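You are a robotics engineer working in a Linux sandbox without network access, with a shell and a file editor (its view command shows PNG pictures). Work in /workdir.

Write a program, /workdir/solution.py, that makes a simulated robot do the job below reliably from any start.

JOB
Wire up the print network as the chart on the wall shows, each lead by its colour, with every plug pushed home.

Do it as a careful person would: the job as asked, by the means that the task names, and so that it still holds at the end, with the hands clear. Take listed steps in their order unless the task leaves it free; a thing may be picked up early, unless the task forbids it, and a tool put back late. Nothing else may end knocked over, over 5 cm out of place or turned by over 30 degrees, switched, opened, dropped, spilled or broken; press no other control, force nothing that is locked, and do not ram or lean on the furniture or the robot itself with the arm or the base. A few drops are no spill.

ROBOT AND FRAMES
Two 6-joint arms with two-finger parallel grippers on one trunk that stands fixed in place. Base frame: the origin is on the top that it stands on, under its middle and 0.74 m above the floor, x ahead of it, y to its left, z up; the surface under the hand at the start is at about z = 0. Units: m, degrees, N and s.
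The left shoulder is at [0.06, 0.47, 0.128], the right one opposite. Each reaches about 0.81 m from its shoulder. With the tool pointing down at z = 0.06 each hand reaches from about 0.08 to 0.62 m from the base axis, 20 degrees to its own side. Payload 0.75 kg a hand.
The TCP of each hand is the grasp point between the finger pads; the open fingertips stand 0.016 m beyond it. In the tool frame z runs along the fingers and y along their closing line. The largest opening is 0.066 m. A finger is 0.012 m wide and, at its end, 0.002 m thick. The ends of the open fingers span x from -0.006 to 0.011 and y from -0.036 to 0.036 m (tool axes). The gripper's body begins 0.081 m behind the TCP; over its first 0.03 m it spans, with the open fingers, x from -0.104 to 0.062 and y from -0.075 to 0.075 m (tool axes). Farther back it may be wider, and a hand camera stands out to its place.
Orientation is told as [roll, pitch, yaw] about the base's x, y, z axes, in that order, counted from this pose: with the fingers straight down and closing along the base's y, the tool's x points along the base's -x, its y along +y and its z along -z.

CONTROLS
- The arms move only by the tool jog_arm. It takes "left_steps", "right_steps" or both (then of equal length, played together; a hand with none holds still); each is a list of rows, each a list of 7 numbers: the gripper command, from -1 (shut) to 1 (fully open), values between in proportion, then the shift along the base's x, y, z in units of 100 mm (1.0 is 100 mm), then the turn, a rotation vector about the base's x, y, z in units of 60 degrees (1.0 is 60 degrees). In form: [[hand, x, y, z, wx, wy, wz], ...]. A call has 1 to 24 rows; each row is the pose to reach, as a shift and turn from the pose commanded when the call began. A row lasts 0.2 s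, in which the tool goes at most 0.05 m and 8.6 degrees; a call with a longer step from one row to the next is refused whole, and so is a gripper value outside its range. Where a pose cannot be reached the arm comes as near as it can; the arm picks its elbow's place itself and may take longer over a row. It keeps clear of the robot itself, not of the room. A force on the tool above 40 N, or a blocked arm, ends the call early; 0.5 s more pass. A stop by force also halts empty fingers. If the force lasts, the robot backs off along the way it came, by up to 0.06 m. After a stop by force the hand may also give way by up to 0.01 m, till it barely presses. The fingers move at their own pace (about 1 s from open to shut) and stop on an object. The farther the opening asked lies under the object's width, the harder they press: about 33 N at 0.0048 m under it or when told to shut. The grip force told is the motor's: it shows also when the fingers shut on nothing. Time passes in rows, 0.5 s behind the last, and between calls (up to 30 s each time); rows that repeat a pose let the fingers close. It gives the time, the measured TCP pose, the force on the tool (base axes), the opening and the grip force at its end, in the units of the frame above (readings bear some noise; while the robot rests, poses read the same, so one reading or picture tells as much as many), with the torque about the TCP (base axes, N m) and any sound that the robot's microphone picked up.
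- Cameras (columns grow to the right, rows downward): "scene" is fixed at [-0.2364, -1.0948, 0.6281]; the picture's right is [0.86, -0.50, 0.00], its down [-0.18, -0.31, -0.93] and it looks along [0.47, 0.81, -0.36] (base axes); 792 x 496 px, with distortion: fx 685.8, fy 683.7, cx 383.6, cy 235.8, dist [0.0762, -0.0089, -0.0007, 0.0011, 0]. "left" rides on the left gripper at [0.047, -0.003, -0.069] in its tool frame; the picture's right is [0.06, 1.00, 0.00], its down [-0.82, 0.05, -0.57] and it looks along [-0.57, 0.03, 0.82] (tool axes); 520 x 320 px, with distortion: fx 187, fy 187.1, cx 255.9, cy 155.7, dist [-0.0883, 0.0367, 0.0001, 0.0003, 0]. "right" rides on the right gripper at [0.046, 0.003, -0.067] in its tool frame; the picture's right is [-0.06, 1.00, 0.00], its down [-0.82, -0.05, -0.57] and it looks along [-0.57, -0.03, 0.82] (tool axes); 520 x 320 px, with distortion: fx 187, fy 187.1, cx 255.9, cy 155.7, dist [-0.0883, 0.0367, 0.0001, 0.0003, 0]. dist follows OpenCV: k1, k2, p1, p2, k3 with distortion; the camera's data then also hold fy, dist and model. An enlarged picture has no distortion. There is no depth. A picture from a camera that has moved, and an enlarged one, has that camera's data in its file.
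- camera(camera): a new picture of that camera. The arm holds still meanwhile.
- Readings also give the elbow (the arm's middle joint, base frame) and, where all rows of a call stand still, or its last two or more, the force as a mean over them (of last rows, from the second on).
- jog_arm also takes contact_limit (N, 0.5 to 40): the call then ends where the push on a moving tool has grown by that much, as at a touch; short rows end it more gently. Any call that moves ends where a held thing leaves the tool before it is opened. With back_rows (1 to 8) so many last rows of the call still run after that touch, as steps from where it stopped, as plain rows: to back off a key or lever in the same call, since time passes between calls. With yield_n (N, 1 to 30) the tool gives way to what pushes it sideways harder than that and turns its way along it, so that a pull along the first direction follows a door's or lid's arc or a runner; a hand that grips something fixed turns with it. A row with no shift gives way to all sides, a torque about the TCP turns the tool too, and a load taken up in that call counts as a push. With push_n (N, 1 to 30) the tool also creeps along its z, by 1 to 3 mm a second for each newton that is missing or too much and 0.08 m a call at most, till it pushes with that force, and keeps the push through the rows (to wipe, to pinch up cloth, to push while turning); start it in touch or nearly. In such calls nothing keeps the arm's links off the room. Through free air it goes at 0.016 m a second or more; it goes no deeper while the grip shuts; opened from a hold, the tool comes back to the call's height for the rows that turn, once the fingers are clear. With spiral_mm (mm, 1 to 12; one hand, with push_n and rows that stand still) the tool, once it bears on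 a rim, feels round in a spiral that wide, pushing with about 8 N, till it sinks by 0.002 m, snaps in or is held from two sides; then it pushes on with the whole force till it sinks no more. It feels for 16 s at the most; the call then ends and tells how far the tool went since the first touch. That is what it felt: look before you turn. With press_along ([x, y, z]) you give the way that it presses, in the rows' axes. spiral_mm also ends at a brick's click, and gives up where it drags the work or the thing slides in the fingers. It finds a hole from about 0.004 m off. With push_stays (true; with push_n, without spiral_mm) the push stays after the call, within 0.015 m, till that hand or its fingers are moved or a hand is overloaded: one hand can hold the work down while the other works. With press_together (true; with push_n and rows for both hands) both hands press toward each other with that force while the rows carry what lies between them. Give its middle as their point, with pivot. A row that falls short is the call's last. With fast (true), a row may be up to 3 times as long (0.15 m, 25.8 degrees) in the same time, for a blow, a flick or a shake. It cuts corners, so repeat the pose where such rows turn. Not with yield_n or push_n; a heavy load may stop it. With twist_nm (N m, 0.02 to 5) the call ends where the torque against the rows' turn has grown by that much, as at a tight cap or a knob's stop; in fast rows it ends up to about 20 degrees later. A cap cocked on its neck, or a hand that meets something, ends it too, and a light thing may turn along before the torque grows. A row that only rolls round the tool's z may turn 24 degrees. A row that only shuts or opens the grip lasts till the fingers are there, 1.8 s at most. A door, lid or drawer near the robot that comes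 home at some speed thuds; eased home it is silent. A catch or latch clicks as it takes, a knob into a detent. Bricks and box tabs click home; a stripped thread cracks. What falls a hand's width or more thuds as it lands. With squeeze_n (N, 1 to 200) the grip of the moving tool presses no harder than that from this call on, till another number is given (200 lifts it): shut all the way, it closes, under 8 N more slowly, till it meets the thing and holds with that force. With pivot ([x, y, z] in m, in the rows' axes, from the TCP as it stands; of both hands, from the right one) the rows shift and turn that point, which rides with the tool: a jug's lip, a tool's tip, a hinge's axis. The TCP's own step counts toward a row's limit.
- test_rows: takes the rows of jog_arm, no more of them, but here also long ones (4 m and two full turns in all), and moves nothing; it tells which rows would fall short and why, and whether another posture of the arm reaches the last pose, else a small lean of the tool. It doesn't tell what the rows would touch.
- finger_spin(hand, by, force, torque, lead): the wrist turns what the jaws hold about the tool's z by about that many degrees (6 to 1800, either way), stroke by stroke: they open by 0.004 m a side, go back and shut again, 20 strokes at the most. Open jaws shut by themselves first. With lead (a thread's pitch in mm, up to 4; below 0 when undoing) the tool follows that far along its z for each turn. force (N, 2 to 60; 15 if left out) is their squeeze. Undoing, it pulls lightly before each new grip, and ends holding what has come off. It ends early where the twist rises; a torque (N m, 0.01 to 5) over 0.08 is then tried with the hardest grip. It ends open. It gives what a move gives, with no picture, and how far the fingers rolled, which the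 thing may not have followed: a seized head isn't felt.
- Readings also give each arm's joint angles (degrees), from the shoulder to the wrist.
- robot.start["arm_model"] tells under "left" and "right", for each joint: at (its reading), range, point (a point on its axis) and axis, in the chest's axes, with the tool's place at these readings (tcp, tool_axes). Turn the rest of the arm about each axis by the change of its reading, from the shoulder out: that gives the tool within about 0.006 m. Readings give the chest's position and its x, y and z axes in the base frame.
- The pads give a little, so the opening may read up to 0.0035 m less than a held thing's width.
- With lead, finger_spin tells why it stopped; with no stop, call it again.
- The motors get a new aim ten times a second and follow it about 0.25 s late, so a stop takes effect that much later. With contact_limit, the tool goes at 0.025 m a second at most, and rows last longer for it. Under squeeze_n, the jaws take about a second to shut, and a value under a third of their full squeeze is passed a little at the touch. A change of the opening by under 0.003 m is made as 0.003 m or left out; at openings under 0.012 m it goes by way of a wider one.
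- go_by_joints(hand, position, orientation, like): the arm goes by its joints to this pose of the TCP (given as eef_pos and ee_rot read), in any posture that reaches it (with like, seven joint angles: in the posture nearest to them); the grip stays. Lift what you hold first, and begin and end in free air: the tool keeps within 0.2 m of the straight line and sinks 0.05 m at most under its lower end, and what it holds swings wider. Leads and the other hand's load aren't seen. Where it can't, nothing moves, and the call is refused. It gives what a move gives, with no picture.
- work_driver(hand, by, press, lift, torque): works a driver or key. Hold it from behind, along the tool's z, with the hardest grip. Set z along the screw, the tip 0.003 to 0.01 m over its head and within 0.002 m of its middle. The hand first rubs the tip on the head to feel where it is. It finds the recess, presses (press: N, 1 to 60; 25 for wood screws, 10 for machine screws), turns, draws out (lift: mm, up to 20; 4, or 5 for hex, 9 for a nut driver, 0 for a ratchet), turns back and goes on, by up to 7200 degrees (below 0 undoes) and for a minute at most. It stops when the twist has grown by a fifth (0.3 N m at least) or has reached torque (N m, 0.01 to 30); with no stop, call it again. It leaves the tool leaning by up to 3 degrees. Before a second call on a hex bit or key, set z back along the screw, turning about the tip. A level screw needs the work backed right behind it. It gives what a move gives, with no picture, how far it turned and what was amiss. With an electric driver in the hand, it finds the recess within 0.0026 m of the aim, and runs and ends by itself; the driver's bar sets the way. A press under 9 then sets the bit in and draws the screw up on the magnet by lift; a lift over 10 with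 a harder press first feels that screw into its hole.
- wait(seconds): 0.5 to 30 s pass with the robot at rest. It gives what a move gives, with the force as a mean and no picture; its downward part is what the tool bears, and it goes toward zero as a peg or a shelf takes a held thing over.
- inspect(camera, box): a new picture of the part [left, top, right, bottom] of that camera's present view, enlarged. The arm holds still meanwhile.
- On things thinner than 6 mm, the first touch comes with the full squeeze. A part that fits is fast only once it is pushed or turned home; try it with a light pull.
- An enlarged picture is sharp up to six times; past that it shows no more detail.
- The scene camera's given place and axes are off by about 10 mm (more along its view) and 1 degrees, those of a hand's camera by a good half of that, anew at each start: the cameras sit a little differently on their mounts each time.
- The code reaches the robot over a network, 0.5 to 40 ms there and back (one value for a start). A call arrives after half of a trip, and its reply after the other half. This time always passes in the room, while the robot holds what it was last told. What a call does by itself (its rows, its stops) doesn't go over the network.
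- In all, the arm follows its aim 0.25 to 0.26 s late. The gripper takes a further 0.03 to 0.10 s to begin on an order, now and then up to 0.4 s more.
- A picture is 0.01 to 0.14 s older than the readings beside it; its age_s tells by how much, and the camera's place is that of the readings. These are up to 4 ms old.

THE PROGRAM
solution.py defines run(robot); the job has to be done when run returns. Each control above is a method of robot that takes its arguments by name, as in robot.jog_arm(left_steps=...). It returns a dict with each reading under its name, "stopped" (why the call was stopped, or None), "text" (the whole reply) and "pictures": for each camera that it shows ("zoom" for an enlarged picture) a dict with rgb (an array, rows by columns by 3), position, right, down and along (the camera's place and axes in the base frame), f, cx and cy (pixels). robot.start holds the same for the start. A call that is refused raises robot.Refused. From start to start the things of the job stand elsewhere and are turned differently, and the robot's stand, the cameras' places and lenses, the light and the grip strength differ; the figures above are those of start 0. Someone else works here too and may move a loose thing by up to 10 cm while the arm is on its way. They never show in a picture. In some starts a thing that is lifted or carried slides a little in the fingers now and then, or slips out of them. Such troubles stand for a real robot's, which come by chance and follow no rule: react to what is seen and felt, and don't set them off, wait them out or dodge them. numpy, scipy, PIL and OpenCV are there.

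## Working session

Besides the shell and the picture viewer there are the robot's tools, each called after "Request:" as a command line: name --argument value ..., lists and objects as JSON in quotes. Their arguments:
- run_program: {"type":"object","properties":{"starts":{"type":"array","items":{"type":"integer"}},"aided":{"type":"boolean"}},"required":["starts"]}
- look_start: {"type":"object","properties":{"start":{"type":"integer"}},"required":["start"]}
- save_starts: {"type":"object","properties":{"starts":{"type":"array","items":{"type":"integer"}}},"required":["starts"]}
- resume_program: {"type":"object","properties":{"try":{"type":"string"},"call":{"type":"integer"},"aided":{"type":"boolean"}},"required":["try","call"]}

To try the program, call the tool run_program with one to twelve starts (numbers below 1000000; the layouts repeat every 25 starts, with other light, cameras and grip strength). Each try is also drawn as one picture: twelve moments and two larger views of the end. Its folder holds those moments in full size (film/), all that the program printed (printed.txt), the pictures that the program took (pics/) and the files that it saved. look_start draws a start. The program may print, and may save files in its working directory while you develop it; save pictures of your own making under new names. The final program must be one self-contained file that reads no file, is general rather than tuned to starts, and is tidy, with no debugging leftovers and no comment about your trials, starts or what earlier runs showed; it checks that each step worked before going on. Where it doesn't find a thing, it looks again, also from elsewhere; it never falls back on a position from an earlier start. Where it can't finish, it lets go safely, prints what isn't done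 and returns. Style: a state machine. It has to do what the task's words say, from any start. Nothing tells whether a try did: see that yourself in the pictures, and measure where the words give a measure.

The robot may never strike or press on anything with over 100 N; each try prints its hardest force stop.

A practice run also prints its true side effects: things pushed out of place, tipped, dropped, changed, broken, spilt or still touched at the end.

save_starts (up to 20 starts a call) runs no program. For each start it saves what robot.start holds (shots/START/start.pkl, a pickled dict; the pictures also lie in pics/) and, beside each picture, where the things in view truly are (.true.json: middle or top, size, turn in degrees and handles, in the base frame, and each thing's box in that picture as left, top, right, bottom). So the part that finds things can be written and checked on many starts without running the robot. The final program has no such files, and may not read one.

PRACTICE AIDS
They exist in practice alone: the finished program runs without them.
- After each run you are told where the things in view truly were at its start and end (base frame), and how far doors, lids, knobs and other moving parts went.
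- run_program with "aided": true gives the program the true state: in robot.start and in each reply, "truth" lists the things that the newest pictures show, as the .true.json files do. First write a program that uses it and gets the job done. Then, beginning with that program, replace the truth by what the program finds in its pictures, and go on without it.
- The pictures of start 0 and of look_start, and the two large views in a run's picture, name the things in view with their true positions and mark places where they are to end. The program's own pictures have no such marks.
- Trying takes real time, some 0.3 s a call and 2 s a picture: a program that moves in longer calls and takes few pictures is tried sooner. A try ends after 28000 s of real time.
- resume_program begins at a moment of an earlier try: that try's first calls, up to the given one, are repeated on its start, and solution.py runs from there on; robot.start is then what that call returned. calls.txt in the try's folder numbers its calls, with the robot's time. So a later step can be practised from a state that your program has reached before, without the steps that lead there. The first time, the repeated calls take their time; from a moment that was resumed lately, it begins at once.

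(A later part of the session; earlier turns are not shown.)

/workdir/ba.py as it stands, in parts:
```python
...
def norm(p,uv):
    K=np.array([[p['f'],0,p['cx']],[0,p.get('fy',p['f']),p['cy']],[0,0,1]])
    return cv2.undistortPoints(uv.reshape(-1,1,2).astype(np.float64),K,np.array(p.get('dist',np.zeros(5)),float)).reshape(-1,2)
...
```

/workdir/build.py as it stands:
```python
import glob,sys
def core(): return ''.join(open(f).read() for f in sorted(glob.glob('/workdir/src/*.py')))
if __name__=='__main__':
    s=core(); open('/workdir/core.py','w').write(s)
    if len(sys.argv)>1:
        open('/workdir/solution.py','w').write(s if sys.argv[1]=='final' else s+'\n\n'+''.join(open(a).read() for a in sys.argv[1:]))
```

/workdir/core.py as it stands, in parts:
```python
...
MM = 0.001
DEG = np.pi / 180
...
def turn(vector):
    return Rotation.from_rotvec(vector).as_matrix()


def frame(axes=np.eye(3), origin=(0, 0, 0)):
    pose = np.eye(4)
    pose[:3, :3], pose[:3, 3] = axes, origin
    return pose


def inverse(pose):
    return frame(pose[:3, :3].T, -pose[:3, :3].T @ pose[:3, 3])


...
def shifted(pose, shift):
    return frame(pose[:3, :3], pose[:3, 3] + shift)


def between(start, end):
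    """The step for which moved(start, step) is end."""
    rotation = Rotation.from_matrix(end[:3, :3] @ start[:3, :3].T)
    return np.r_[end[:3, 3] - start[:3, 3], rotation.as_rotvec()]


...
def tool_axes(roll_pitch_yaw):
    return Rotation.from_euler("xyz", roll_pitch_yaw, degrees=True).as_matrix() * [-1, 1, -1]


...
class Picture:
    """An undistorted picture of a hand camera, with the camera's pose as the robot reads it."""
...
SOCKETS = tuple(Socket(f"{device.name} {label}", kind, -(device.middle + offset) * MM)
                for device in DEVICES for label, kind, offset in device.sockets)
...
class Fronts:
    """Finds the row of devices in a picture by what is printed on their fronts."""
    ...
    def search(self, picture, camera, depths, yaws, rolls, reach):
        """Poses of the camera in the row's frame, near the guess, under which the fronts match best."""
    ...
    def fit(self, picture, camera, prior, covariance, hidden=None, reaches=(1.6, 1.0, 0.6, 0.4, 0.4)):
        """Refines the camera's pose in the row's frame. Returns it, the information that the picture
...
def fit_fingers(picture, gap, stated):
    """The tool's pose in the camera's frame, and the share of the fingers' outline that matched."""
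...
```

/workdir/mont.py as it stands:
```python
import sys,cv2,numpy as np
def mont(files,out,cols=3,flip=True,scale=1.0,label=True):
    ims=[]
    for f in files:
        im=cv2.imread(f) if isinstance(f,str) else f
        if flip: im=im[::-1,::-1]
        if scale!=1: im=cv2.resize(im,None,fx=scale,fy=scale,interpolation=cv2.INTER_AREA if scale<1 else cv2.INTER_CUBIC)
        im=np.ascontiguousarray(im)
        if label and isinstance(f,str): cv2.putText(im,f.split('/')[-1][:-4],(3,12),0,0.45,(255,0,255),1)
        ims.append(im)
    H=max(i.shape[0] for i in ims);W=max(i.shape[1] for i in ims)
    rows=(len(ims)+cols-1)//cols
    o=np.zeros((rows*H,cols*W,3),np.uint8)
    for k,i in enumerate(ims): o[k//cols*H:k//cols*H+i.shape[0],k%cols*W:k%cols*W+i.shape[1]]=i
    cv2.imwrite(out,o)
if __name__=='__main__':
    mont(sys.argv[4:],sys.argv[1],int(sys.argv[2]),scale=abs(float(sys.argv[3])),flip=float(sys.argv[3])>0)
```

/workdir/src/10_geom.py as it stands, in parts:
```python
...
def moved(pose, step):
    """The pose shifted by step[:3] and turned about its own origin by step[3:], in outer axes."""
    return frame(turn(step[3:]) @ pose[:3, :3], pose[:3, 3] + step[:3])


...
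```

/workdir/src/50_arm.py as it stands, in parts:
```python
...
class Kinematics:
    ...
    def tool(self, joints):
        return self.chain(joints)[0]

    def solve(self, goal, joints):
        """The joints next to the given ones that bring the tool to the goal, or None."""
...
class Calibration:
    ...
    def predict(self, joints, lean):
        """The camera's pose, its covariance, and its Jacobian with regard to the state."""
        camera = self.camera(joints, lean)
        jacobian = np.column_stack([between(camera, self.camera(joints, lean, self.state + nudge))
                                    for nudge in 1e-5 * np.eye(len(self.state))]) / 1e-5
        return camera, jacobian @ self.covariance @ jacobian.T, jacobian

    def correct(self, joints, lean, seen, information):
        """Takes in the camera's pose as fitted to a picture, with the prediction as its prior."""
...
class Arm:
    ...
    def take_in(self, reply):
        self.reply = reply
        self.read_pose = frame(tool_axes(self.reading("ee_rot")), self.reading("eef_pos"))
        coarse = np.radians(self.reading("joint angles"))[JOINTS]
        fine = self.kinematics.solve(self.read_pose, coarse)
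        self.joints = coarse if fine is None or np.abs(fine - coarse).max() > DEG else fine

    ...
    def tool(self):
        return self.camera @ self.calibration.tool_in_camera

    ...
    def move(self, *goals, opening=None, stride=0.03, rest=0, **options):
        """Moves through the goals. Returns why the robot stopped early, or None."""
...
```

```bash
cd /workdir && cat > dev.py <<'E'
# development helpers on top of core
import sys,pickle,time,os
sys.path.insert(0,'/workdir')
from core import *
np.set_printoptions(precision=2,suppress=True,linewidth=170)
U=np.r_[[1e3]*3,[1/DEG]*3]
FR=Fronts()
LOG=[]
def tilted(tilt,yaw=0): return tool_axes([0,-tilt,yaw])
def snap(arm,box,tag='',**kw):
    r=arm.robot.inspect(camera=arm.hand,box=[float(b) for b in box]); d=dict(r['pictures']['zoom'])
    d.update(hand=arm.hand,tag=tag,truth=r.get('truth'),cam=arm.camera,tool=arm.tool,gap=arm.gap,q=arm.joints,lean=arm.lean,tic=arm.calibration.tool_in_camera,row=arm.calibration.row(),**kw)
    LOG.append(d); return Picture(d)
def observe(arm,P,hidden=None,wide=False):
    c=arm.calibration; cam,S,_=c.predict(arm.joints,arm.lean); sd=np.sqrt(np.diag(S))
    start=cam; reaches=(1.6,1,.6,.4,.4)
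    if wide:
        start=FR.search(P,cam,np.arange(-0.11,0.09,0.01),[0],np.array([-4,0,4])*DEG,(120,25))[0]; reaches=(4,3,2.5,2,1.6,1,.6,.4,.4)
    elif sd[:3].max()>1.5*MM:
        start=FR.search(P,cam,np.arange(-1,2)*sd[0],[0],[0],(15,15))[0]; reaches=(3,2,1.6,1,.6,.4,.4)
    seen,I,m=FR.fit(P,start,cam,S,hidden,reaches)
    d=between(cam,seen); chi=d@np.linalg.solve(S,d)
    print('  obs',arm.hand[0],len(m),d*U,'chi %.1f'%chi,'sd',sd*U)
    if len(m)>60 and chi<60: c.correct(arm.joints,arm.lean,seen,I)
    LOG[-1].update(seen=seen,n=len(m),cam=arm.camera,tool=arm.tool)
def setup(arm):
    s=arm.side; c=arm.calibration; B=inverse(c.row())
    arm.move(B@frame(tilted(-10),[0.30,0.22*s,0.17]),opening=0.03,rest=1)
    t,share=fit_fingers(snap(arm,[130,60,390,220],'finger'),arm.gap,c.tool_in_camera); print('fingers',share,between(c.tool_in_camera,t)*U)
    c.tool_in_camera=t; c.camera_in_tool=inverse(t)
    arm.move(B@frame(tilted(25),[0.33,0.15*s,0.17]),opening=FULL_GAP,rest=1)
    observe(arm,snap(arm,[130,40,390,200],'far'),wide=True); print(c.state[:3]*[1e3,1e3,1/DEG])
    for y,z,t,yaw in ((0.02,0.12,15,0),(0.22,0.08,25,15),(-0.1,0.08,30,-10)):
        arm.move(frame(tilted(t,yaw*s),[-0.11,y*s-0.02,z]),rest=1); observe(arm,snap(arm,[130,60,390,220],'cal'))
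    print(c.state[:3]*[1e3,1e3,1/DEG],c.state[3:9]/DEG,c.state[9:15]/DEG)
def show(arm,t=''):
    r=arm.reply; h=arm.hand; T=arm.tool
    print(t,'t=%.1f'%r['t'],T[:3,3]*1e3,'F',r[h+'_force'],'gap',r[h+'_finger_gap'],r[h+'_grasp_force'],r['stopped'] or '',[l for l in r['text'].split('\n') if not l.startswith(('left_','right_','chest','t:','left joints','right joints'))])
def save(**kw): pickle.dump((LOG,kw),open('pics.pkl','wb'))
def settle(arm,G,n=4,tol=0.4*MM,**kw):
    for i in range(n):
        arm.move(G,**kw); e=between(arm.tool,G); print('   err',e*U)
        if np.linalg.norm(e[:3])<tol and np.linalg.norm(e[3:])<0.4*DEG: break
E
cat > solution.py <<'E'
import sys; sys.path.insert(0,'/workdir')
from dev import *
def run(robot):
    L,R=Arm(robot,'left'),Arm(robot,'right')
    R.move(inverse(R.calibration.row())@frame(tilted(10),[0.33,-0.35,0.17]))
    a=L; setup(a)
    plug=inverse(a.calibration.row())@frame(turn([0,0,12*DEG]),[0.378,0.093,0.007]); print(plug[:3,3])
    tilt=30
    hold=frame(tilted(tilt),[-0.005,0,0.013])   # tool in plug frame
    G=plug@hold
    a.move(shifted(G,[-0.02,0,0.06]),shifted(G,[-0.02,0,0.03]),opening=0.036,rest=1); observe(a,snap(a,[130,60,390,220],'pre',plug=plug))
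    settle(a,shifted(G,[0,0,0.018])); observe(a,snap(a,[130,60,390,220],'pre',plug=plug))
    a.move(G,stride=0.01); show(a,'down'); observe(a,snap(a,[130,60,390,220],'down',plug=plug))
    a.move(opening=0); show(a,'shut'); snap(a,[130,60,390,220],'shut',plug=plug)
    a.move(shifted(G,[-0.03,0,0.038])); show(a,'up'); observe(a,snap(a,[130,60,390,220],'up')); snap(a,[175,85,345,190],'up')
    S=SOCKETS[4].pose; G=shifted(S@hold,[-0.030-0.015,0,0])
    settle(a,G); observe(a,snap(a,[130,60,390,220],'front')); snap(a,[175,85,345,190],'front')
    save(L=L.calibration,lean=L.lean)
E
python3 build.py
```

```text
(no output)
```

Request:
run_program --starts '[0]' --aided true

```text
start 0: the program ran to its end; ended at 26 s after 31 calls; force stops 0; side effects: net yellow lead b is still touched; net yellow lead b does not stay where it was left; picture: runs/008_start0/film.png
truly, at the start (base frame, m): black usb lead middle [0.216, 0.343, 0.003]; black usb plug middle [0.313, 0.411, 0.006], turned -69.0 degrees; black usb plug middle [0.333, 0.36, 0.006], turned -69.0 degrees; blue network lead middle [0.147, 0.187, 0.003]; blue network plug middle [0.263, 0.214, 0.007], turned -90.0 degrees; blue network plug middle [0.263, 0.16, 0.007], turned -90.0 degrees; yellow network lead middle [0.258, 0.095, 0.003]; yellow network plug middle [0.367, 0.146, 0.007], turned -78.0 degrees; yellow network plug middle [0.378, 0.093, 0.007], turned -78.0 degrees; green network lead middle [0.255, -0.026, 0.004]; green network plug middle [0.363, 0.011, 0.007], turned -87.0 degrees; green network plug middle [0.374, -0.015, 0.007], turned -72.0 degrees; grey usb lead middle [0.262, -0.089, 0.003]; grey usb plug middle [0.379, -0.101, 0.006], turned -106.0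 degrees; grey usb plug middle [0.362, -0.152, 0.006], turned -109.0 degrees; red power lead middle [0.203, -0.208, 0.003]
truly, at the end (base frame, m): black usb lead middle [0.216, 0.343, 0.003]; black usb plug middle [0.313, 0.411, 0.006], turned -69.0 degrees; black usb plug middle [0.333, 0.36, 0.006], turned -69.0 degrees; blue network lead middle [0.147, 0.187, 0.003]; blue network plug middle [0.263, 0.214, 0.007], turned -90.0 degrees; blue network plug middle [0.263, 0.16, 0.007], turned -90.0 degrees; yellow network lead middle [0.254, 0.112, 0.013]; yellow network plug middle [0.367, 0.147, 0.007], turned -83.0 degrees; yellow network plug middle [0.371, 0.102, 0.046], turned -89.0 degrees; green network lead middle [0.255, -0.026, 0.004]; green network plug middle [0.363, 0.011, 0.007], turned -87.0 degrees; green network plug middle [0.374, -0.015, 0.007], turned -72.0 degrees; grey usb lead middle [0.262, -0.089, 0.003]; grey usb plug middle [0.379, -0.101, 0.006], turned -106.0 degrees; grey usb plug middle [0.362, -0.152, 0.006], turned -109.0 degrees; red power lead middle [0.203, -0.208, 0.003]
fingers 1.0 [ 3.65 -5.7  -3.49 -0.31 -0.2  -0.12]
  obs l 1559 [60.53 13.84 -0.83 -0.86  0.92  1.31] chi 1.5 sd [60.41 60.92  8.67  2.94  2.42  3.3 ]
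[417.55  43.89  -0.22]
  obs l 1273 [-0.38 -0.23  0.38 -0.05  0.02  0.  ] chi 0.2 sd [3.07 1.   1.49 0.37 0.34 0.39]
  obs l 1194 [ 0.45 -0.56 -0.4  -0.02 -0.03  0.07] chi 0.7 sd [1.64 1.16 1.07 0.34 0.29 0.32]
  obs l 1521 [ 0.5   0.38 -0.26  0.01 -0.16  0.12] chi 0.8 sd [1.71 1.09 1.33 0.26 0.25 0.29]
[417.27  44.69  -0.07] [-0.04  0.01  0.06  1.04  0.    1.07] [ 0.03  0.    0.   -0.02 -0.02  0.  ]
[-0.04  0.05  0.01]
  obs l 492 [ 0.16 -0.18 -0.29  0.1   0.01  0.05] chi 0.4 sd [0.83 0.85 0.88 0.25 0.25 0.24]
   err [-1.11 -1.6  -1.19 -0.2   0.08 -0.34]
   err [ 2.02  3.4  -0.04  0.14  0.13  0.44]
   err [ 0.65 -0.5   0.95  0.12 -0.36  0.01]
   err [ 2.32  1.21  0.07  0.13  0.04 -0.06]
  obs l 395 [ 0.12  0.04 -0.2   0.    0.04 -0.19] chi 1.1 sd [0.64 0.67 0.62 0.2  0.21 0.21]
down t=19.7 [-45.22  47.41  19.57] F [0.6, -2.1, 3.4] gap 0.0358 0.0  []
  obs l 228 [ 0.38 -0.11  0.12  0.07  0.01  0.08] chi 1.1 sd [0.56 0.52 0.5  0.14 0.16 0.16]
shut t=21.1 [-44.62  48.76  17.52] F [-1.9, 3.3, 2.1] gap 0.0138 32.6  []
up t=22.1 [-75.7   47.29  57.18] F [4.1, -8.7, -4.2] gap 0.0138 33.1  []
  obs l 285 [ 0.12  0.25 -0.08 -0.15 -0.01 -0.06] chi 1.1 sd [0.69 0.64 0.84 0.2  0.21 0.19]
   err [-0.61 -3.03  1.71 -0.14 -0.36 -0.53]
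   err [ 0.79  0.76 -0.49  0.02 -0.06  0.26]
   err [-2.74 -1.23 -0.92  0.17  0.14 -0.36]
   err [ 1.67 -1.24  1.78 -0.1  -0.36 -0.12]
  obs l 540 [-0.13 -0.16 -0.34  0.09 -0.1   0.15] chi 1.2 sd [0.69 0.67 0.7  0.19 0.21 0.2 ]
```

```bash
cd /workdir && cat > lm.py <<'E'
import sys,pickle,cv2,numpy as np
from mont import mont
# lm.py run cols scale selection(python expr on i,p)
L,kw=pickle.load(open(f'runs/{sys.argv[1]}/pics.pkl','rb'))
ims=[]
for i,p in enumerate(L):
    if eval(sys.argv[4]):
        im=np.ascontiguousarray(p['rgb'][::-1,::-1,::-1]); cv2.putText(im,f"{i} {p['tag']}",(3,14),0,0.5,(255,0,255),1); ims.append(im)
mont(ims,'v/a.png',int(sys.argv[2]),flip=False,scale=float(sys.argv[3]))
E
python3 lm.py 008_start0 3 1 'i>4'; tail -12 runs/008_start0/calls.txt | cut -c1-400
```

```text
20 19.7 s inspect
21 21.1 s jog_arm
22 21.1 s inspect
23 22.1 s jog_arm
24 22.1 s inspect
25 22.2 s inspect
26 23.3 s jog_arm
27 24.0 s jog_arm
28 24.8 s jog_arm
29 25.5 s jog_arm
30 25.5 s inspect
31 25.6 s inspect
```

View /workdir/v/a.png

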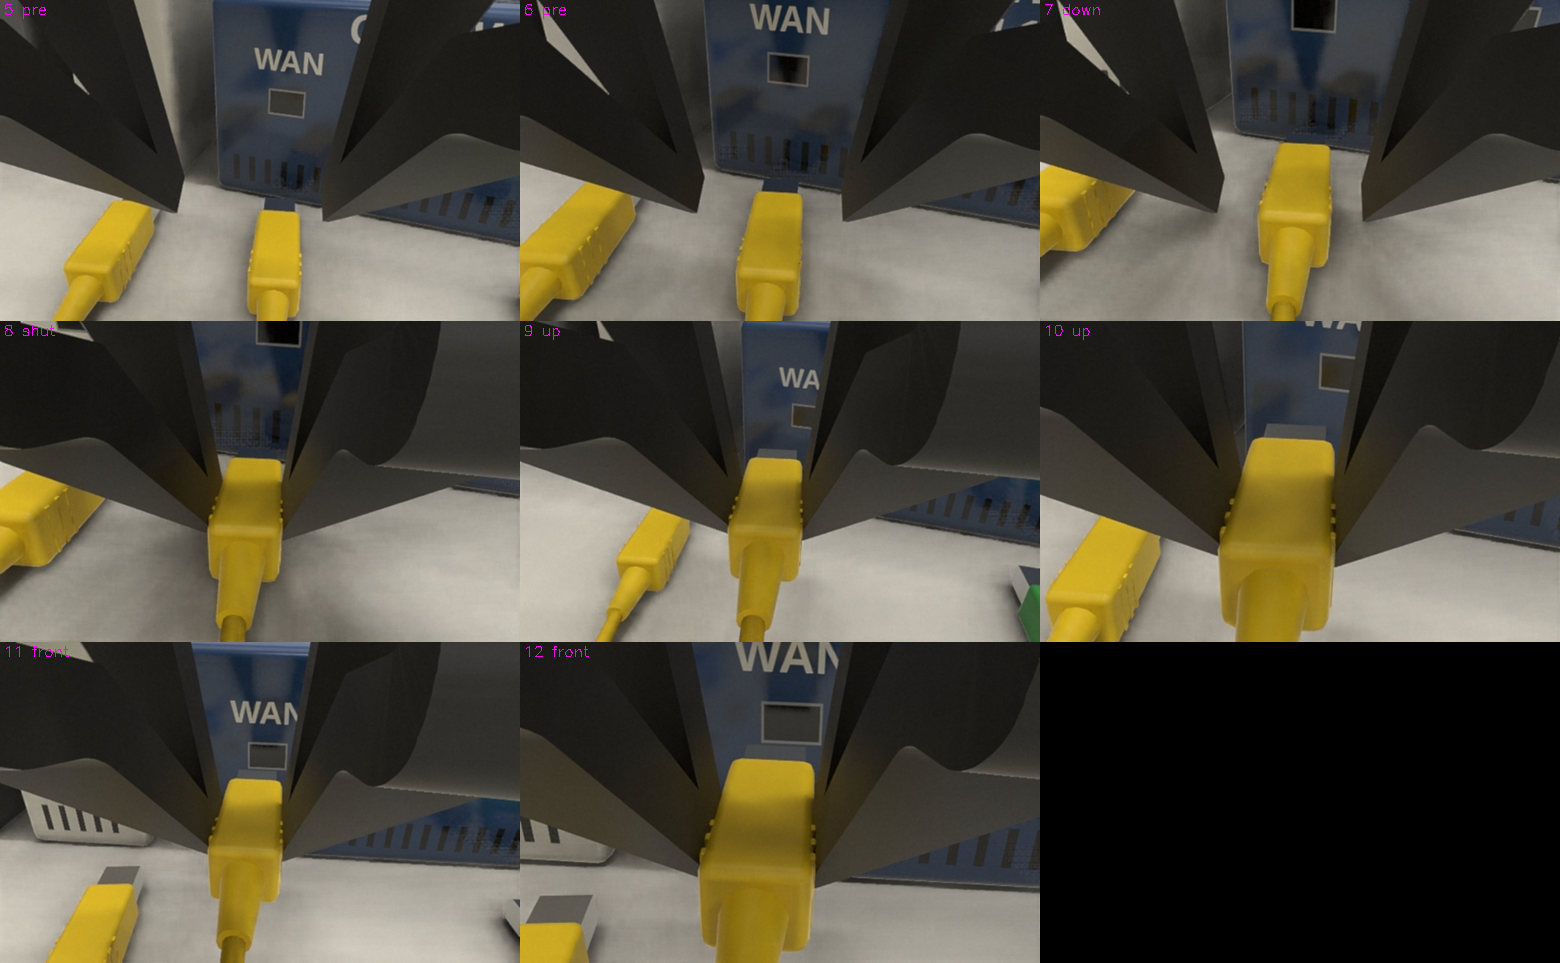

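```bash
cd /workdir && cat > solution.py <<'E'
import sys; sys.path.insert(0,'/workdir')
from dev import *
def run(robot):
    a=Arm(robot,'left'); K=a.kinematics; C=[a.read_pose]; out=open('log.txt','w'); D=[]
    def rec(t):
        qc=K.solve(C[0],a.joints); print(t,'t %.1f'%a.reply['t'],'p',a.read_pose[:3,3]*1e3,'cmd-meas',(qc-a.joints)/DEG,file=out); D.append((t,qc,a.joints))
    def jog(d,t,n=1,hold=0,g=1,**kw):
        d=np.array(d,float)/U; rows=[[g,*(d*k/n/([.1]*3+[60*DEG]*3))] for k in list(range(1,n+1))+[n]*hold]
        a.take_in(robot.jog_arm(left_steps=np.array(rows).tolist(),**kw)); C[0]=moved(C[0],d); rec(t)
    jog(between(a.read_pose,frame(tilted(30),[0.36,0.10,0.08]))*U,'go',n=8)
    for i in range(4): jog([0]*6,'zero')
    for i in range(3): a.take_in(robot.wait(seconds=1)); rec('wait')
    for i in range(3): jog([0]*6,'zero5',hold=4)
    jog([0]*6,'shut',g=-1); jog([0]*6,'open',g=1)
    for i in range(12): jog([0,0,1,0,0,0],'up1')
    for i in range(3): jog([0]*6,'zero')
    for i in range(16): jog([0,0,-1,0,0,0],'down1')
    for i in range(3): a.take_in(robot.wait(seconds=1)); rec('wait')
    for i in range(3): jog([0,0,10,0,0,0],'up10'); jog([0,0,-10,0,0,0],'down10')
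    for i in range(3): jog([0,0,10,0,0,0],'up10s',n=10); jog([0,0,-10,0,0,0],'down10s',n=10)
    for i in range(3): jog([0,0,10,0,0,0],'up10c',contact_limit=30); jog([0,0,-10,0,0,0],'down10c',contact_limit=30)
    pickle.dump(D,open('d.pkl','wb'))
E
```

```text
(no output)
```

Request:
run_program --starts '[0]'

```text
start 0: the program ran to its end; ended at 70 s after 65 calls; force stops 0; side effects: none; picture: runs/009_start0/film.png
truly, at the start (base frame, m): black usb lead middle [0.216, 0.343, 0.003]; black usb plug middle [0.313, 0.411, 0.006], turned -69.0 degrees; black usb plug middle [0.333, 0.36, 0.006], turned -69.0 degrees; blue network lead middle [0.147, 0.187, 0.003]; blue network plug middle [0.263, 0.214, 0.007], turned -90.0 degrees; blue network plug middle [0.263, 0.16, 0.007], turned -90.0 degrees; yellow network lead middle [0.258, 0.095, 0.003]; yellow network plug middle [0.367, 0.146, 0.007], turned -78.0 degrees; yellow network plug middle [0.378, 0.093, 0.007], turned -78.0 degrees; green network lead middle [0.255, -0.026, 0.004]; green network plug middle [0.363, 0.011, 0.007], turned -87.0 degrees; green network plug middle [0.374, -0.015, 0.007], turned -72.0 degrees; grey usb lead middle [0.262, -0.089, 0.003]; grey usb plug middle [0.379, -0.101, 0.006], turned -106.0 degrees; grey usb plug middle [0.362, -0.152, 0.006], turned -109.0 degrees; red power lead middle [0.203, -0.208, 0.003]
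truly, at the end (base frame, m): black usb lead middle [0.216, 0.343, 0.003]; black usb plug middle [0.313, 0.411, 0.006], turned -69.0 degrees; black usb plug middle [0.333, 0.36, 0.006], turned -69.0 degrees; blue network lead middle [0.147, 0.187, 0.003]; blue network plug middle [0.263, 0.214, 0.007], turned -90.0 degrees; blue network plug middle [0.263, 0.16, 0.007], turned -90.0 degrees; yellow network lead middle [0.258, 0.095, 0.003]; yellow network plug middle [0.367, 0.146, 0.007], turned -78.0 degrees; yellow network plug middle [0.378, 0.093, 0.007], turned -78.0 degrees; green network lead middle [0.255, -0.026, 0.004]; green network plug middle [0.363, 0.011, 0.007], turned -87.0 degrees; green network plug middle [0.374, -0.015, 0.007], turned -72.0 degrees; grey usb lead middle [0.262, -0.089, 0.003]; grey usb plug middle [0.379, -0.101, 0.006], turned -106.0 degrees; grey usb plug middle [0.362, -0.152, 0.006], turned -109.0 degrees; red power lead middle [0.203, -0.208, 0.003]
```

```bash
cd /workdir && cat runs/009_start0/log.txt
```

```text
go t 2.1 p [359.7 100.8  84.3] cmd-meas [ 0.14  0.71 -0.15 -0.46 -0.02  0.48]
zero t 2.9 p [360.1 100.9  84. ] cmd-meas [ 0.18  0.72 -0.28 -0.32  0.21  0.55]
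zero t 3.6 p [360.  101.   83.8] cmd-meas [ 0.17  0.7  -0.29 -0.3   0.18  0.59]
zero t 4.3 p [360.  100.9  83.5] cmd-meas [ 0.16  0.66 -0.29 -0.28  0.21  0.56]
zero t 5.1 p [360.  101.   83.3] cmd-meas [ 0.17  0.66 -0.33 -0.26  0.25  0.54]
wait t 6.6 p [359.9 100.9  83. ] cmd-meas [ 0.13  0.58 -0.26 -0.23  0.15  0.47]
wait t 8.1 p [359.8 101.   82.7] cmd-meas [ 0.17  0.59 -0.31 -0.35  0.23  0.66]
wait t 9.7 p [359.8 101.3  82.2] cmd-meas [ 0.19  0.59 -0.42 -0.31  0.33  0.6 ]
zero5 t 11.2 p [359.7 101.3  82. ] cmd-meas [ 0.15  0.53 -0.37 -0.28  0.22  0.55]
zero5 t 12.7 p [359.6 101.4  81.7] cmd-meas [ 0.16  0.55 -0.47 -0.26  0.33  0.59]
zero5 t 14.3 p [359.6 101.4  81.7] cmd-meas [ 0.16  0.55 -0.47 -0.26  0.33  0.59]
shut t 15.8 p [359.2 100.9  82.2] cmd-meas [-0.08  0.56 -0.53  0.3   0.28  0.11]
open t 17.3 p [359.5 100.8  82.2] cmd-meas [-0.12  0.54 -0.57  0.59  0.34 -0.48]
up1 t 18.1 p [359.5 100.9  82.1] cmd-meas [-0.11  0.46 -0.68  0.67  0.5  -0.6 ]
up1 t 18.8 p [358.7 101.2  81.4] cmd-meas [-0.12  0.32 -0.71  0.4   0.45 -0.08]
up1 t 19.5 p [358.2 101.2  81.1] cmd-meas [-0.09  0.26 -0.81  0.2   0.61  0.07]
up1 t 20.2 p [358.2 101.3  81. ] cmd-meas [-0.09  0.18 -0.92  0.28  0.78 -0.05]
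up1 t 21.0 p [358.  101.8  80.9] cmd-meas [-0.06  0.11 -1.02  0.24  0.81 -0.08]
up1 t 21.7 p [357.5 102.2  81. ] cmd-meas [-0.13  0.06 -1.13  0.35  0.76 -0.19]
up1 t 22.4 p [357.1 102.8  80.7] cmd-meas [-0.09 -0.   -1.24  0.2   0.79  0.04]
up1 t 23.2 p [357.  102.8  80.8] cmd-meas [-0.11 -0.07 -1.33  0.26  0.91 -0.08]
up1 t 23.9 p [356.8 103.6  81.8] cmd-meas [-0.11 -0.01 -1.42  0.31  0.79 -0.04]
up1 t 24.6 p [356.7 103.6  81.9] cmd-meas [-0.1  -0.11 -1.42  0.24  0.81  0.06]
up1 t 25.4 p [356.5 104.   81.9] cmd-meas [-0.08 -0.15 -1.53  0.19  0.88  0.13]
up1 t 26.1 p [356.3 104.5  82.2] cmd-meas [-0.06 -0.18 -1.6   0.13  0.85  0.32]
zero t 26.8 p [356.4 104.4  82.6] cmd-meas [-0.06 -0.19 -1.49  0.1   0.72  0.29]
zero t 27.6 p [356.5 104.1  82.8] cmd-meas [-0.07 -0.23 -1.39  0.08  0.67  0.32]
zero t 28.3 p [356.6 104.   83.1] cmd-meas [-0.08 -0.16 -1.47  0.18  0.79  0.25]
down1 t 29.0 p [356.6 104.   83.6] cmd-meas [-0.08 -0.04 -1.34  0.08  0.58  0.42]
down1 t 29.8 p [356.7 104.   83.7] cmd-meas [-0.08  0.02 -1.19  0.01  0.36  0.46]
down1 t 30.5 p [356.7 104.   83.9] cmd-meas [-0.05  0.17 -1.17 -0.09  0.32  0.61]
down1 t 31.2 p [356.7 104.   84. ] cmd-meas [-0.06  0.23 -1.04 -0.16  0.11  0.48]
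down1 t 32.0 p [356.8 103.3  84.1] cmd-meas [-0.09  0.33 -0.99 -0.15  0.19  0.51]
down1 t 32.7 p [357.2 102.9  84.3] cmd-meas [-0.08  0.4  -0.88 -0.12  0.16  0.41]
down1 t 33.4 p [357.7 102.5  84.5] cmd-meas [-0.06  0.55 -0.93  0.02  0.37  0.29]
down1 t 34.2 p [357.5 102.5  83.6] cmd-meas [-0.07  0.6  -0.99  0.01  0.42  0.37]
down1 t 34.9 p [357.5 102.5  83.6] cmd-meas [-0.08  0.66 -0.87 -0.05  0.21  0.39]
down1 t 35.6 p [357.8 102.2  83.5] cmd-meas [-0.06  0.75 -0.86 -0.    0.3   0.33]
down1 t 36.4 p [357.7 102.1  83.3] cmd-meas [-0.05  0.89 -0.91 -0.08  0.38  0.35]
down1 t 37.1 p [357.6 102.7  82.4] cmd-meas [-0.03  0.97 -1.01 -0.06  0.36  0.25]
down1 t 37.8 p [357.7 102.3  82.4] cmd-meas [-0.05  1.08 -1.   -0.01  0.42  0.35]
down1 t 38.5 p [357.8 102.   82.5] cmd-meas [-0.03  1.17 -0.91 -0.12  0.38  0.5 ]
down1 t 39.3 p [357.8 102.1  82.3] cmd-meas [-0.03  1.26 -0.87 -0.17  0.28  0.6 ]
down1 t 40.0 p [358.  101.7  82.3] cmd-meas [-0.03  1.35 -0.85 -0.13  0.34  0.53]
wait t 41.5 p [357.7 101.7  81.5] cmd-meas [-0.09  1.26 -0.87 -0.05  0.31  0.38]
wait t 43.1 p [357.6 101.9  81.2] cmd-meas [-0.08  1.29 -0.99 -0.02  0.44  0.43]
wait t 44.6 p [357.5 102.   80.9] cmd-meas [-0.07  1.23 -0.92 -0.13  0.32  0.5 ]
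up10 t 45.4 p [356.7 104.5  81. ] cmd-meas [-0.04  0.36 -1.53  0.18  0.7   0.21]
down10 t 46.1 p [357.7 102.3  81.1] cmd-meas [-0.06  1.2  -0.83 -0.13  0.12  0.45]
up10 t 46.8 p [356.4 105.5  80.1] cmd-meas [-0.01  0.37 -1.7   0.15  0.69  0.1 ]
down10 t 47.5 p [357.4 102.5  80.7] cmd-meas [-0.06  1.18 -0.85 -0.22  0.09  0.58]
up10 t 48.3 p [356.5 105.   80.8] cmd-meas [-0.02  0.37 -1.56  0.08  0.61  0.28]
down10 t 49.0 p [357.6 102.5  81.1] cmd-meas [-0.04  1.29 -0.97 -0.13  0.28  0.45]
up10s t 51.5 p [356.3 105.3  80.1] cmd-meas [-0.06  0.38 -1.76  0.29  0.77  0.04]
down10s t 54.1 p [357.6 102.5  80.5] cmd-meas [-0.05  1.29 -1.15  0.05  0.53  0.25]
up10s t 56.6 p [356.3 105.6  79.4] cmd-meas [-0.02  0.41 -1.96  0.33  1.03 -0.03]
down10s t 59.1 p [357.7 102.6  80.6] cmd-meas [-0.02  1.25 -1.02 -0.09  0.36  0.4 ]
up10s t 61.7 p [356.5 105.2  80.3] cmd-meas [-0.02  0.42 -1.77  0.25  0.87 -0.07]
down10s t 64.2 p [357.4 102.5  80.6] cmd-meas [-0.06  1.26 -1.03 -0.09  0.34  0.36]
up10c t 65.1 p [356.3 104.9  80.4] cmd-meas [-0.07  0.4  -1.72  0.24  0.82  0.09]
down10c t 66.1 p [357.6 102.7  80.8] cmd-meas [-0.04  1.35 -1.17  0.04  0.51  0.29]
up10c t 67.0 p [356.5 105.4  80.4] cmd-meas [-0.03  0.41 -1.73  0.26  0.74 -0.07]
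down10c t 67.9 p [357.5 103.1  80.2] cmd-meas [-0.04  1.23 -1.07 -0.02  0.26  0.22]
up10c t 68.9 p [355.9 105.3  79.4] cmd-meas [-0.1   0.38 -1.9   0.34  0.92 -0.18]
down10c t 69.8 p [356.4 103.5  79. ] cmd-meas [-0.15  1.27 -1.39  0.11  0.44 -0.08]
```

```bash
cd /workdir && cat >> dev.py <<'E'
def revive(robot,hand,cal,lean,opening):
    a=Arm.__new__(Arm); a.robot,a.hand=robot,hand; a.side=1 if hand=='left' else -1
    a.kinematics=cal.kinematics; a.calibration=cal; a.take_in(robot.start); a.lean=lean; a.opening=opening
    return a
def raw(a,rows,**kw):
    g=2*a.opening/FULL_GAP-1
    a.take_in(a.robot.jog_arm(**{a.hand+'_steps':[[g,*map(float,np.array(r)/U/([.1]*3+[60*DEG]*3))] for r in rows]},**kw))
def truth(a,name):
    for t in a.reply.get('truth') or []:
        if name in t['name']: print('   ',t['name'],t['centre'],t.get('yaw'),t.get('tilt'))
E
cat > solution.py <<'E'
import sys; sys.path.insert(0,'/workdir')
from dev import *
def run(robot):
    _,kw=pickle.load(open('/workdir/runs/008_start0/pics.pkl','rb'))
    a=revive(robot,'left',kw['L'],kw['lean'],0)
    hold=frame(tilted(30),[-0.005,0,0.011])
    S=SOCKETS[4].pose; G=shifted(S@hold,[-0.030-0.003,0,0]); print(G[:3,3]*1e3)
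    a.move(G,stride=0.005); show(a); observe(a,snap(a,[150,50,370,185],'near'))
    raw(a,[[0]*6]*3,push_n=20,spiral_mm=4,press_along=[1,0,0]); show(a); observe(a,snap(a,[150,50,370,185],'in'))
    raw(a,[[0]*6]*3); show(a)
    a.move(opening=0.028); show(a);observe(a,snap(a,[150,50,370,185],'open'))
    a.move(shifted(a.tool,[-0.03,0,0.03])); show(a);observe(a,snap(a,[130,60,390,220],'back'))
    a.move(shifted(a.tool,[-0.03,0,0.03]),opening=0.066); show(a);observe(a,snap(a,[130,60,390,220],'back'))
    save()
E
```

```text
(no output)
```

Request:
resume_program --try "008_start0" --call 29 --aided true

```text
start 0: the program ran to its end; ended at 41 s after 11 calls; force stops 0; side effects: none; picture: runs/010_start0/film.png
truly, at the start (base frame, m): black usb lead middle [0.216, 0.343, 0.003]; black usb plug middle [0.313, 0.411, 0.006], turned -69.0 degrees; black usb plug middle [0.333, 0.36, 0.006], turned -69.0 degrees; blue network lead middle [0.147, 0.187, 0.003]; blue network plug middle [0.263, 0.214, 0.007], turned -90.0 degrees; blue network plug middle [0.263, 0.16, 0.007], turned -90.0 degrees; yellow network lead middle [0.258, 0.095, 0.003]; yellow network plug middle [0.367, 0.146, 0.007], turned -78.0 degrees; yellow network plug middle [0.378, 0.093, 0.007], turned -78.0 degrees; green network lead middle [0.255, -0.026, 0.004]; green network plug middle [0.363, 0.011, 0.007], turned -87.0 degrees; green network plug middle [0.374, -0.015, 0.007], turned -72.0 degrees; grey usb lead middle [0.262, -0.089, 0.003]; grey usb plug middle [0.379, -0.101, 0.006], turned -106.0 degrees; grey usb plug middle [0.362, -0.152, 0.006], turned -109.0 degrees; red power lead middle [0.203, -0.208, 0.003]
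truly, at the end (base frame, m): black usb lead middle [0.216, 0.343, 0.003]; black usb plug middle [0.313, 0.411, 0.006], turned -69.0 degrees; black usb plug middle [0.333, 0.36, 0.006], turned -69.0 degrees; blue network lead middle [0.147, 0.187, 0.003]; blue network plug middle [0.263, 0.214, 0.007], turned -90.0 degrees; blue network plug middle [0.263, 0.16, 0.007], turned -90.0 degrees; yellow network lead middle [0.269, 0.104, 0.013]; yellow network plug middle [0.367, 0.147, 0.007], turned -86.0 degrees; yellow network plug middle [0.396, 0.101, 0.045], turned -90.0 degrees; green network lead middle [0.255, -0.026, 0.004]; green network plug middle [0.363, 0.011, 0.007], turned -87.0 degrees; green network plug middle [0.374, -0.015, 0.007], turned -72.0 degrees; grey usb lead middle [0.262, -0.089, 0.003]; grey usb plug middle [0.379, -0.101, 0.006], turned -106.0 degrees; grey usb plug middle [0.362, -0.152, 0.006], turned -109.0 degrees; red power lead middle [0.203, -0.208, 0.003]
[-38.  54.  56.]
 t=26.6 [-36.9   56.11  55.2 ] F [-4.4, 7.5, 1.6] gap 0.0138 33.0  []
  obs l 505 [-0.11 -0.21  0.04 -0.02 -0.08  0.02] chi 0.5 sd [0.44 0.47 0.44 0.16 0.17 0.16]
 t=36.5 [-25.31  53.78  55.02] F [0.8, 0.3, 0.3] gap 0.0138 33.3 stopped in row 3 (left hand): it sank and bears again, or is held from two sides; the commanded pose is now the measured one ['the left tool went since the first touch: [0.0072, 0.0009, -0.0004]', 'stopped in row 3 (left hand): it sank and bears again, or is held from two sides; the commanded pose is now the measured one']
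  obs l 509 [-0.06 -0.   -0.21 -0.04  0.02 -0.01] chi 2.0 sd [0.23 0.19 0.25 0.08 0.13 0.08]
 t=37.7 [-25.39  53.74  54.78] F [0.6, -0.1, 0.9] gap 0.0138 33.1  []
 t=38.6 [-25.68  53.64  54.69] F [-0.1, 1.0, -0.7] gap 0.0278 0.1  []
  obs l 494 [ 0.05  0.09 -0.01 -0.01  0.02 -0.05] chi 1.0 sd [0.21 0.17 0.21 0.07 0.12 0.07]
 t=39.6 [-56.44  53.85  88.03] F [4.5, -8.5, -2.0] gap 0.0278 0.2  []
  obs l 786 [-0.13  0.24 -0.17  0.06 -0.09  0.  ] chi 0.6 sd [0.55 0.54 0.61 0.17 0.18 0.16]
 t=40.6 [-87.97  53.36 121.2 ] F [4.5, -8.0, -1.4] gap 0.0659 0.1  []
  obs l 1302 [ 0.11  0.08  0.01 -0.02  0.03  0.01] chi 0.1 sd [0.53 0.52 0.53 0.15 0.16 0.15]
```

```bash
cd /workdir && python3 lm.py 010_start0 3 1 'True'
```

```text
(no output)
```

View /workdir/v/a.png

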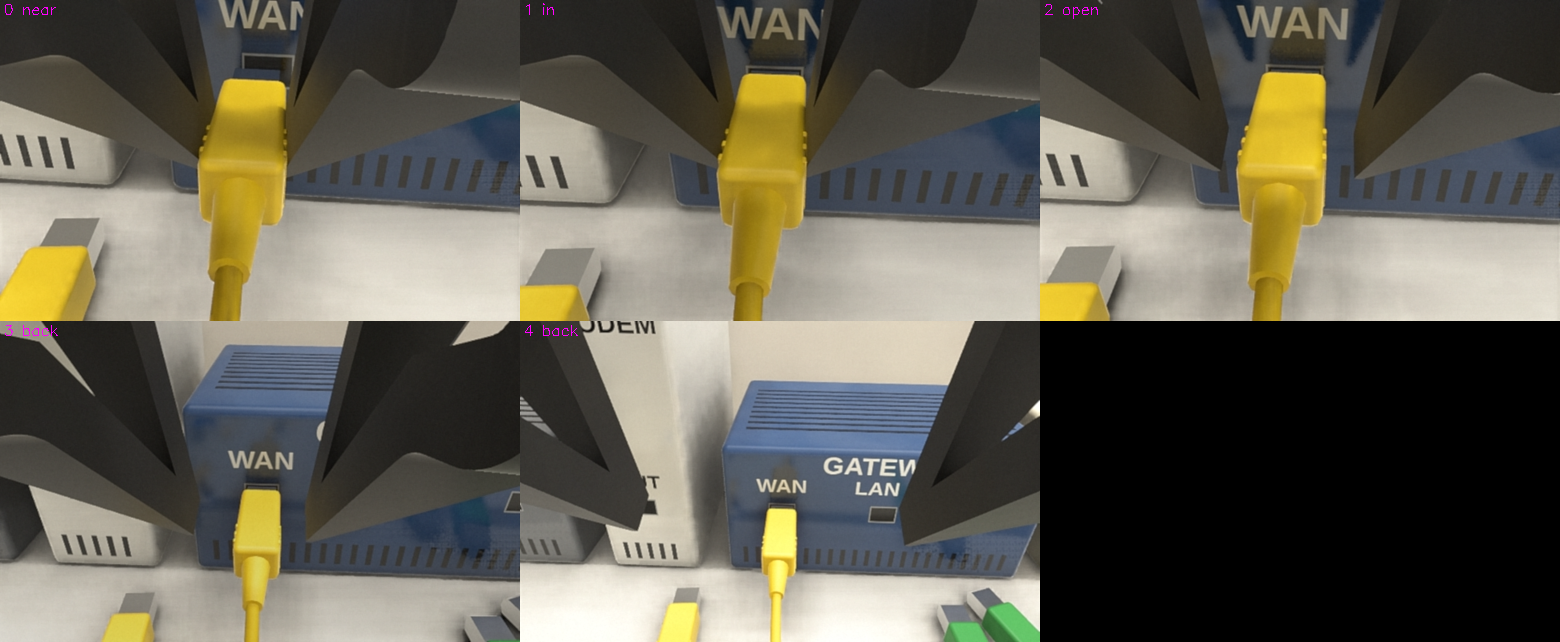

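```bash
cd /workdir && cat > solution.py <<'E'
import sys; sys.path.insert(0,'/workdir')
from dev import *
def run(robot):
    _,kw=pickle.load(open('/workdir/runs/008_start0/pics.pkl','rb'))
    a=revive(robot,'left',kw['L'],kw['lean'],0)
    hold=frame(tilted(30),[-0.005,0,0.011])
    S=SOCKETS[4].pose; G=shifted(S@hold,[-0.030-0.003,0,0]); print(G[:3,3]*1e3)
    a.move(G,stride=0.005); show(a)
    raw(a,[[0]*6]*3,push_n=20,spiral_mm=4,press_along=[1,0,0]); show(a); observe(a,snap(a,[150,50,370,185],'in'))
    for i in range(14):
        raw(a,[[3,0,0,0,0,0]]*2); show(a)
        if a.reply['stopped']: break
    observe(a,snap(a,[150,50,370,185],'in')); print(a.reply['text'])
    save()
E
```

```text
(no output)
```

Request:
resume_program --try "008_start0" --call 29 --aided true

```text
start 0: the program ran to its end; ended at 43 s after 12 calls; force stops 1, the hardest at 40 N; side effects: net yellow lead b is still touched; picture: runs/011_start0/film.png
truly, at the start (base frame, m): black usb lead middle [0.216, 0.343, 0.003]; black usb plug middle [0.313, 0.411, 0.006], turned -69.0 degrees; black usb plug middle [0.333, 0.36, 0.006], turned -69.0 degrees; blue network lead middle [0.147, 0.187, 0.003]; blue network plug middle [0.263, 0.214, 0.007], turned -90.0 degrees; blue network plug middle [0.263, 0.16, 0.007], turned -90.0 degrees; yellow network lead middle [0.258, 0.095, 0.003]; yellow network plug middle [0.367, 0.146, 0.007], turned -78.0 degrees; yellow network plug middle [0.378, 0.093, 0.007], turned -78.0 degrees; green network lead middle [0.255, -0.026, 0.004]; green network plug middle [0.363, 0.011, 0.007], turned -87.0 degrees; green network plug middle [0.374, -0.015, 0.007], turned -72.0 degrees; grey usb lead middle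 [0.262, -0.089, 0.003]; grey usb plug middle [0.379, -0.101, 0.006], turned -106.0 degrees; grey usb plug middle [0.362, -0.152, 0.006], turned -109.0 degrees; red power lead middle [0.203, -0.208, 0.003]
truly, at the end (base frame, m): black usb lead middle [0.216, 0.343, 0.003]; blue network lead middle [0.147, 0.187, 0.003]; yellow network lead middle [0.269, 0.103, 0.012]; yellow network plug middle [0.367, 0.147, 0.007], turned -85.0 degrees; yellow network plug middle [0.397, 0.1, 0.044], turned -88.0 degrees; green network lead middle [0.255, -0.026, 0.004]; green network plug middle [0.363, 0.011, 0.007], turned -87.0 degrees; green network plug middle [0.374, -0.015, 0.007], turned -72.0 degrees; grey usb lead middle [0.262, -0.089, 0.003]; grey usb plug middle [0.379, -0.101, 0.006], turned -106.0 degrees; grey usb plug middle [0.362, -0.152, 0.006], turned -109.0 degrees; red power lead middle [0.203, -0.208, 0.003]; red power plug middle [0.321, -0.213, 0.007], turned -105.0 degrees; red power plug middle [0.307, -0.265, 0.007], turned -105.0 degrees; orange power lead middle [0.276, -0.301, 0.003]; orange power plug middle [0.389, -0.344, 0.007], turned -129.0 degrees
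1  55.2 ] F [-4.4, 7.5, 1.6] gap 0.0138 33.0  []
 t=35.7 [-25.17  53.99  54.98] F [0.6, 0.2, 1.2] gap 0.0138 33.1 stopped in row 3 (left hand): it sank and bears again, or is held from two sides; the commanded pose is now the measured one ['the left tool went since the first touch: [0.0073, 0.0009, -0.0004]', 'stopped in row 3 (left hand): it sank and bears again, or is held from two sides; the commanded pose is now the measured one']
  obs l 506 [-0.14 -0.16 -0.14 -0.11 -0.01 -0.01] chi 0.7 sd [0.45 0.49 0.44 0.16 0.18 0.16]
 t=36.7 [-25.31  53.72  54.96] F [-7.8, 9.8, 0.0] gap 0.0138 32.9  []
 t=37.7 [-25.32  53.6   55.06] F [-11.3, 12.5, 1.5] gap 0.0138 33.1  []
 t=38.6 [-25.24  53.39  55.16] F [-15.1, 16.1, 5.3] gap 0.0138 32.8  []
 t=39.5 [-25.15  53.27  55.26] F [-18.7, 18.5, 7.2] gap 0.0138 32.7  []
 t=40.5 [-25.07  53.15  55.27] F [-22.8, 22.1, 10.2] gap 0.0138 32.8  []
 t=41.4 [-24.79  52.83  54.77] F [-26.2, 25.7, 11.5] gap 0.0138 33.1  []
 t=42.3 [-24.59  52.72  54.58] F [-27.2, 24.8, 11.5] gap 0.0138 32.6  []
 t=43.1 [-24.4   52.7   54.49] F [2.5, -2.2, 0.4] gap 0.0138 32.6 stopped in row 2 (left hand): the force on the tool passed its limit at 40 N (the readings are from after the stop); the commanded pose is now the measured one ['stops so far: 1, the hardest at 40 N', 'stopped in row 2 (left hand): the force on the tool passed its limit at 40 N (the readings are from after the stop); the commanded pose is now the measured one']
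  obs l 512 [-0.05  0.11  0.1   0.03 -0.01  0.01] chi 1.3 sd [0.23 0.17 0.22 0.08 0.13 0.08]
t: 43.1
left_eef_pos: [0.3954, 0.0978, 0.0569]
left_ee_rot: [2.2, -26.1, -2.3]
left_force: [2.5, -2.2, 0.4]
left_torque: [-0.16, 0.04, 0.01]
left_finger_gap: 0.0138
left_grasp_force: 32.6
left_joint angles: [56.7, 25.6, 0.0, 91.5, -28.6, 52.5, 70.5]
left_elbow: [0.1611, 0.317, 0.373]
right_eef_pos: [0.33, -0.3543, 0.1713]
right_ee_rot: [0.4, -10.6, 0.1]
right_force: [1.9, -0.3, 1.8]
right_torque: [-0.03, 0.18, -0.01]
right_finger_gap: 0.0659
right_grasp_force: 0.1
right_joint angles: [26.1, -17.5, 0.0, 119.9, -4.6, 68.0, 27.2]
right_elbow: [0.03, -0.485, 0.432]
left joints allow a turn about the tool's z of: [240.0, -100.0]
chest position: [-0.0, -0.0001, 0.1277]
chest axes: [[1.0, -0.0001, 0.0], [0.0001, 1.0, 0.0], [0.0, 0.0, 1.0]]
stops so far: 1, the hardest at 40 N
stopped in row 2 (left hand): the force on the tool passed its limit at 40 N (the readings are from after the stop); the commanded pose is now the measured one
```

```bash
cd /workdir && cat > solution.py <<'E'
import sys; sys.path.insert(0,'/workdir')
from dev import *
def run(robot):
    _,kw=pickle.load(open('/workdir/runs/008_start0/pics.pkl','rb'))
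    a=revive(robot,'left',kw['L'],kw['lean'],0)
    hold=frame(tilted(30),[-0.005,0,0.011])
    S=SOCKETS[4].pose; G=shifted(S@hold,[-0.030-0.003,0,0]); print(G[:3,3]*1e3)
    a.move(G,stride=0.005); show(a)
    raw(a,[[0]*6]*3,push_n=12,spiral_mm=4,press_along=[1,0,0]); show(a)
    for n in (10,20,30):
        raw(a,[[0]*6]*20,push_n=n,press_along=[1,0,0]); show(a,n); print(a.reply.get('left_mean force'))
    raw(a,[[0]*6]*3,push_n=30,spiral_mm=1,press_along=[1,0,0]); show(a)
    observe(a,snap(a,[150,50,370,185],'in'))
    for n in (3,6,10,15):
        raw(a,[[0]*6]*8,push_n=n,press_along=[-1,0,0]); show(a,-n)
        if a.tool[0,3]<-0.03: break
    save()
E
```

```text
(no output)
```

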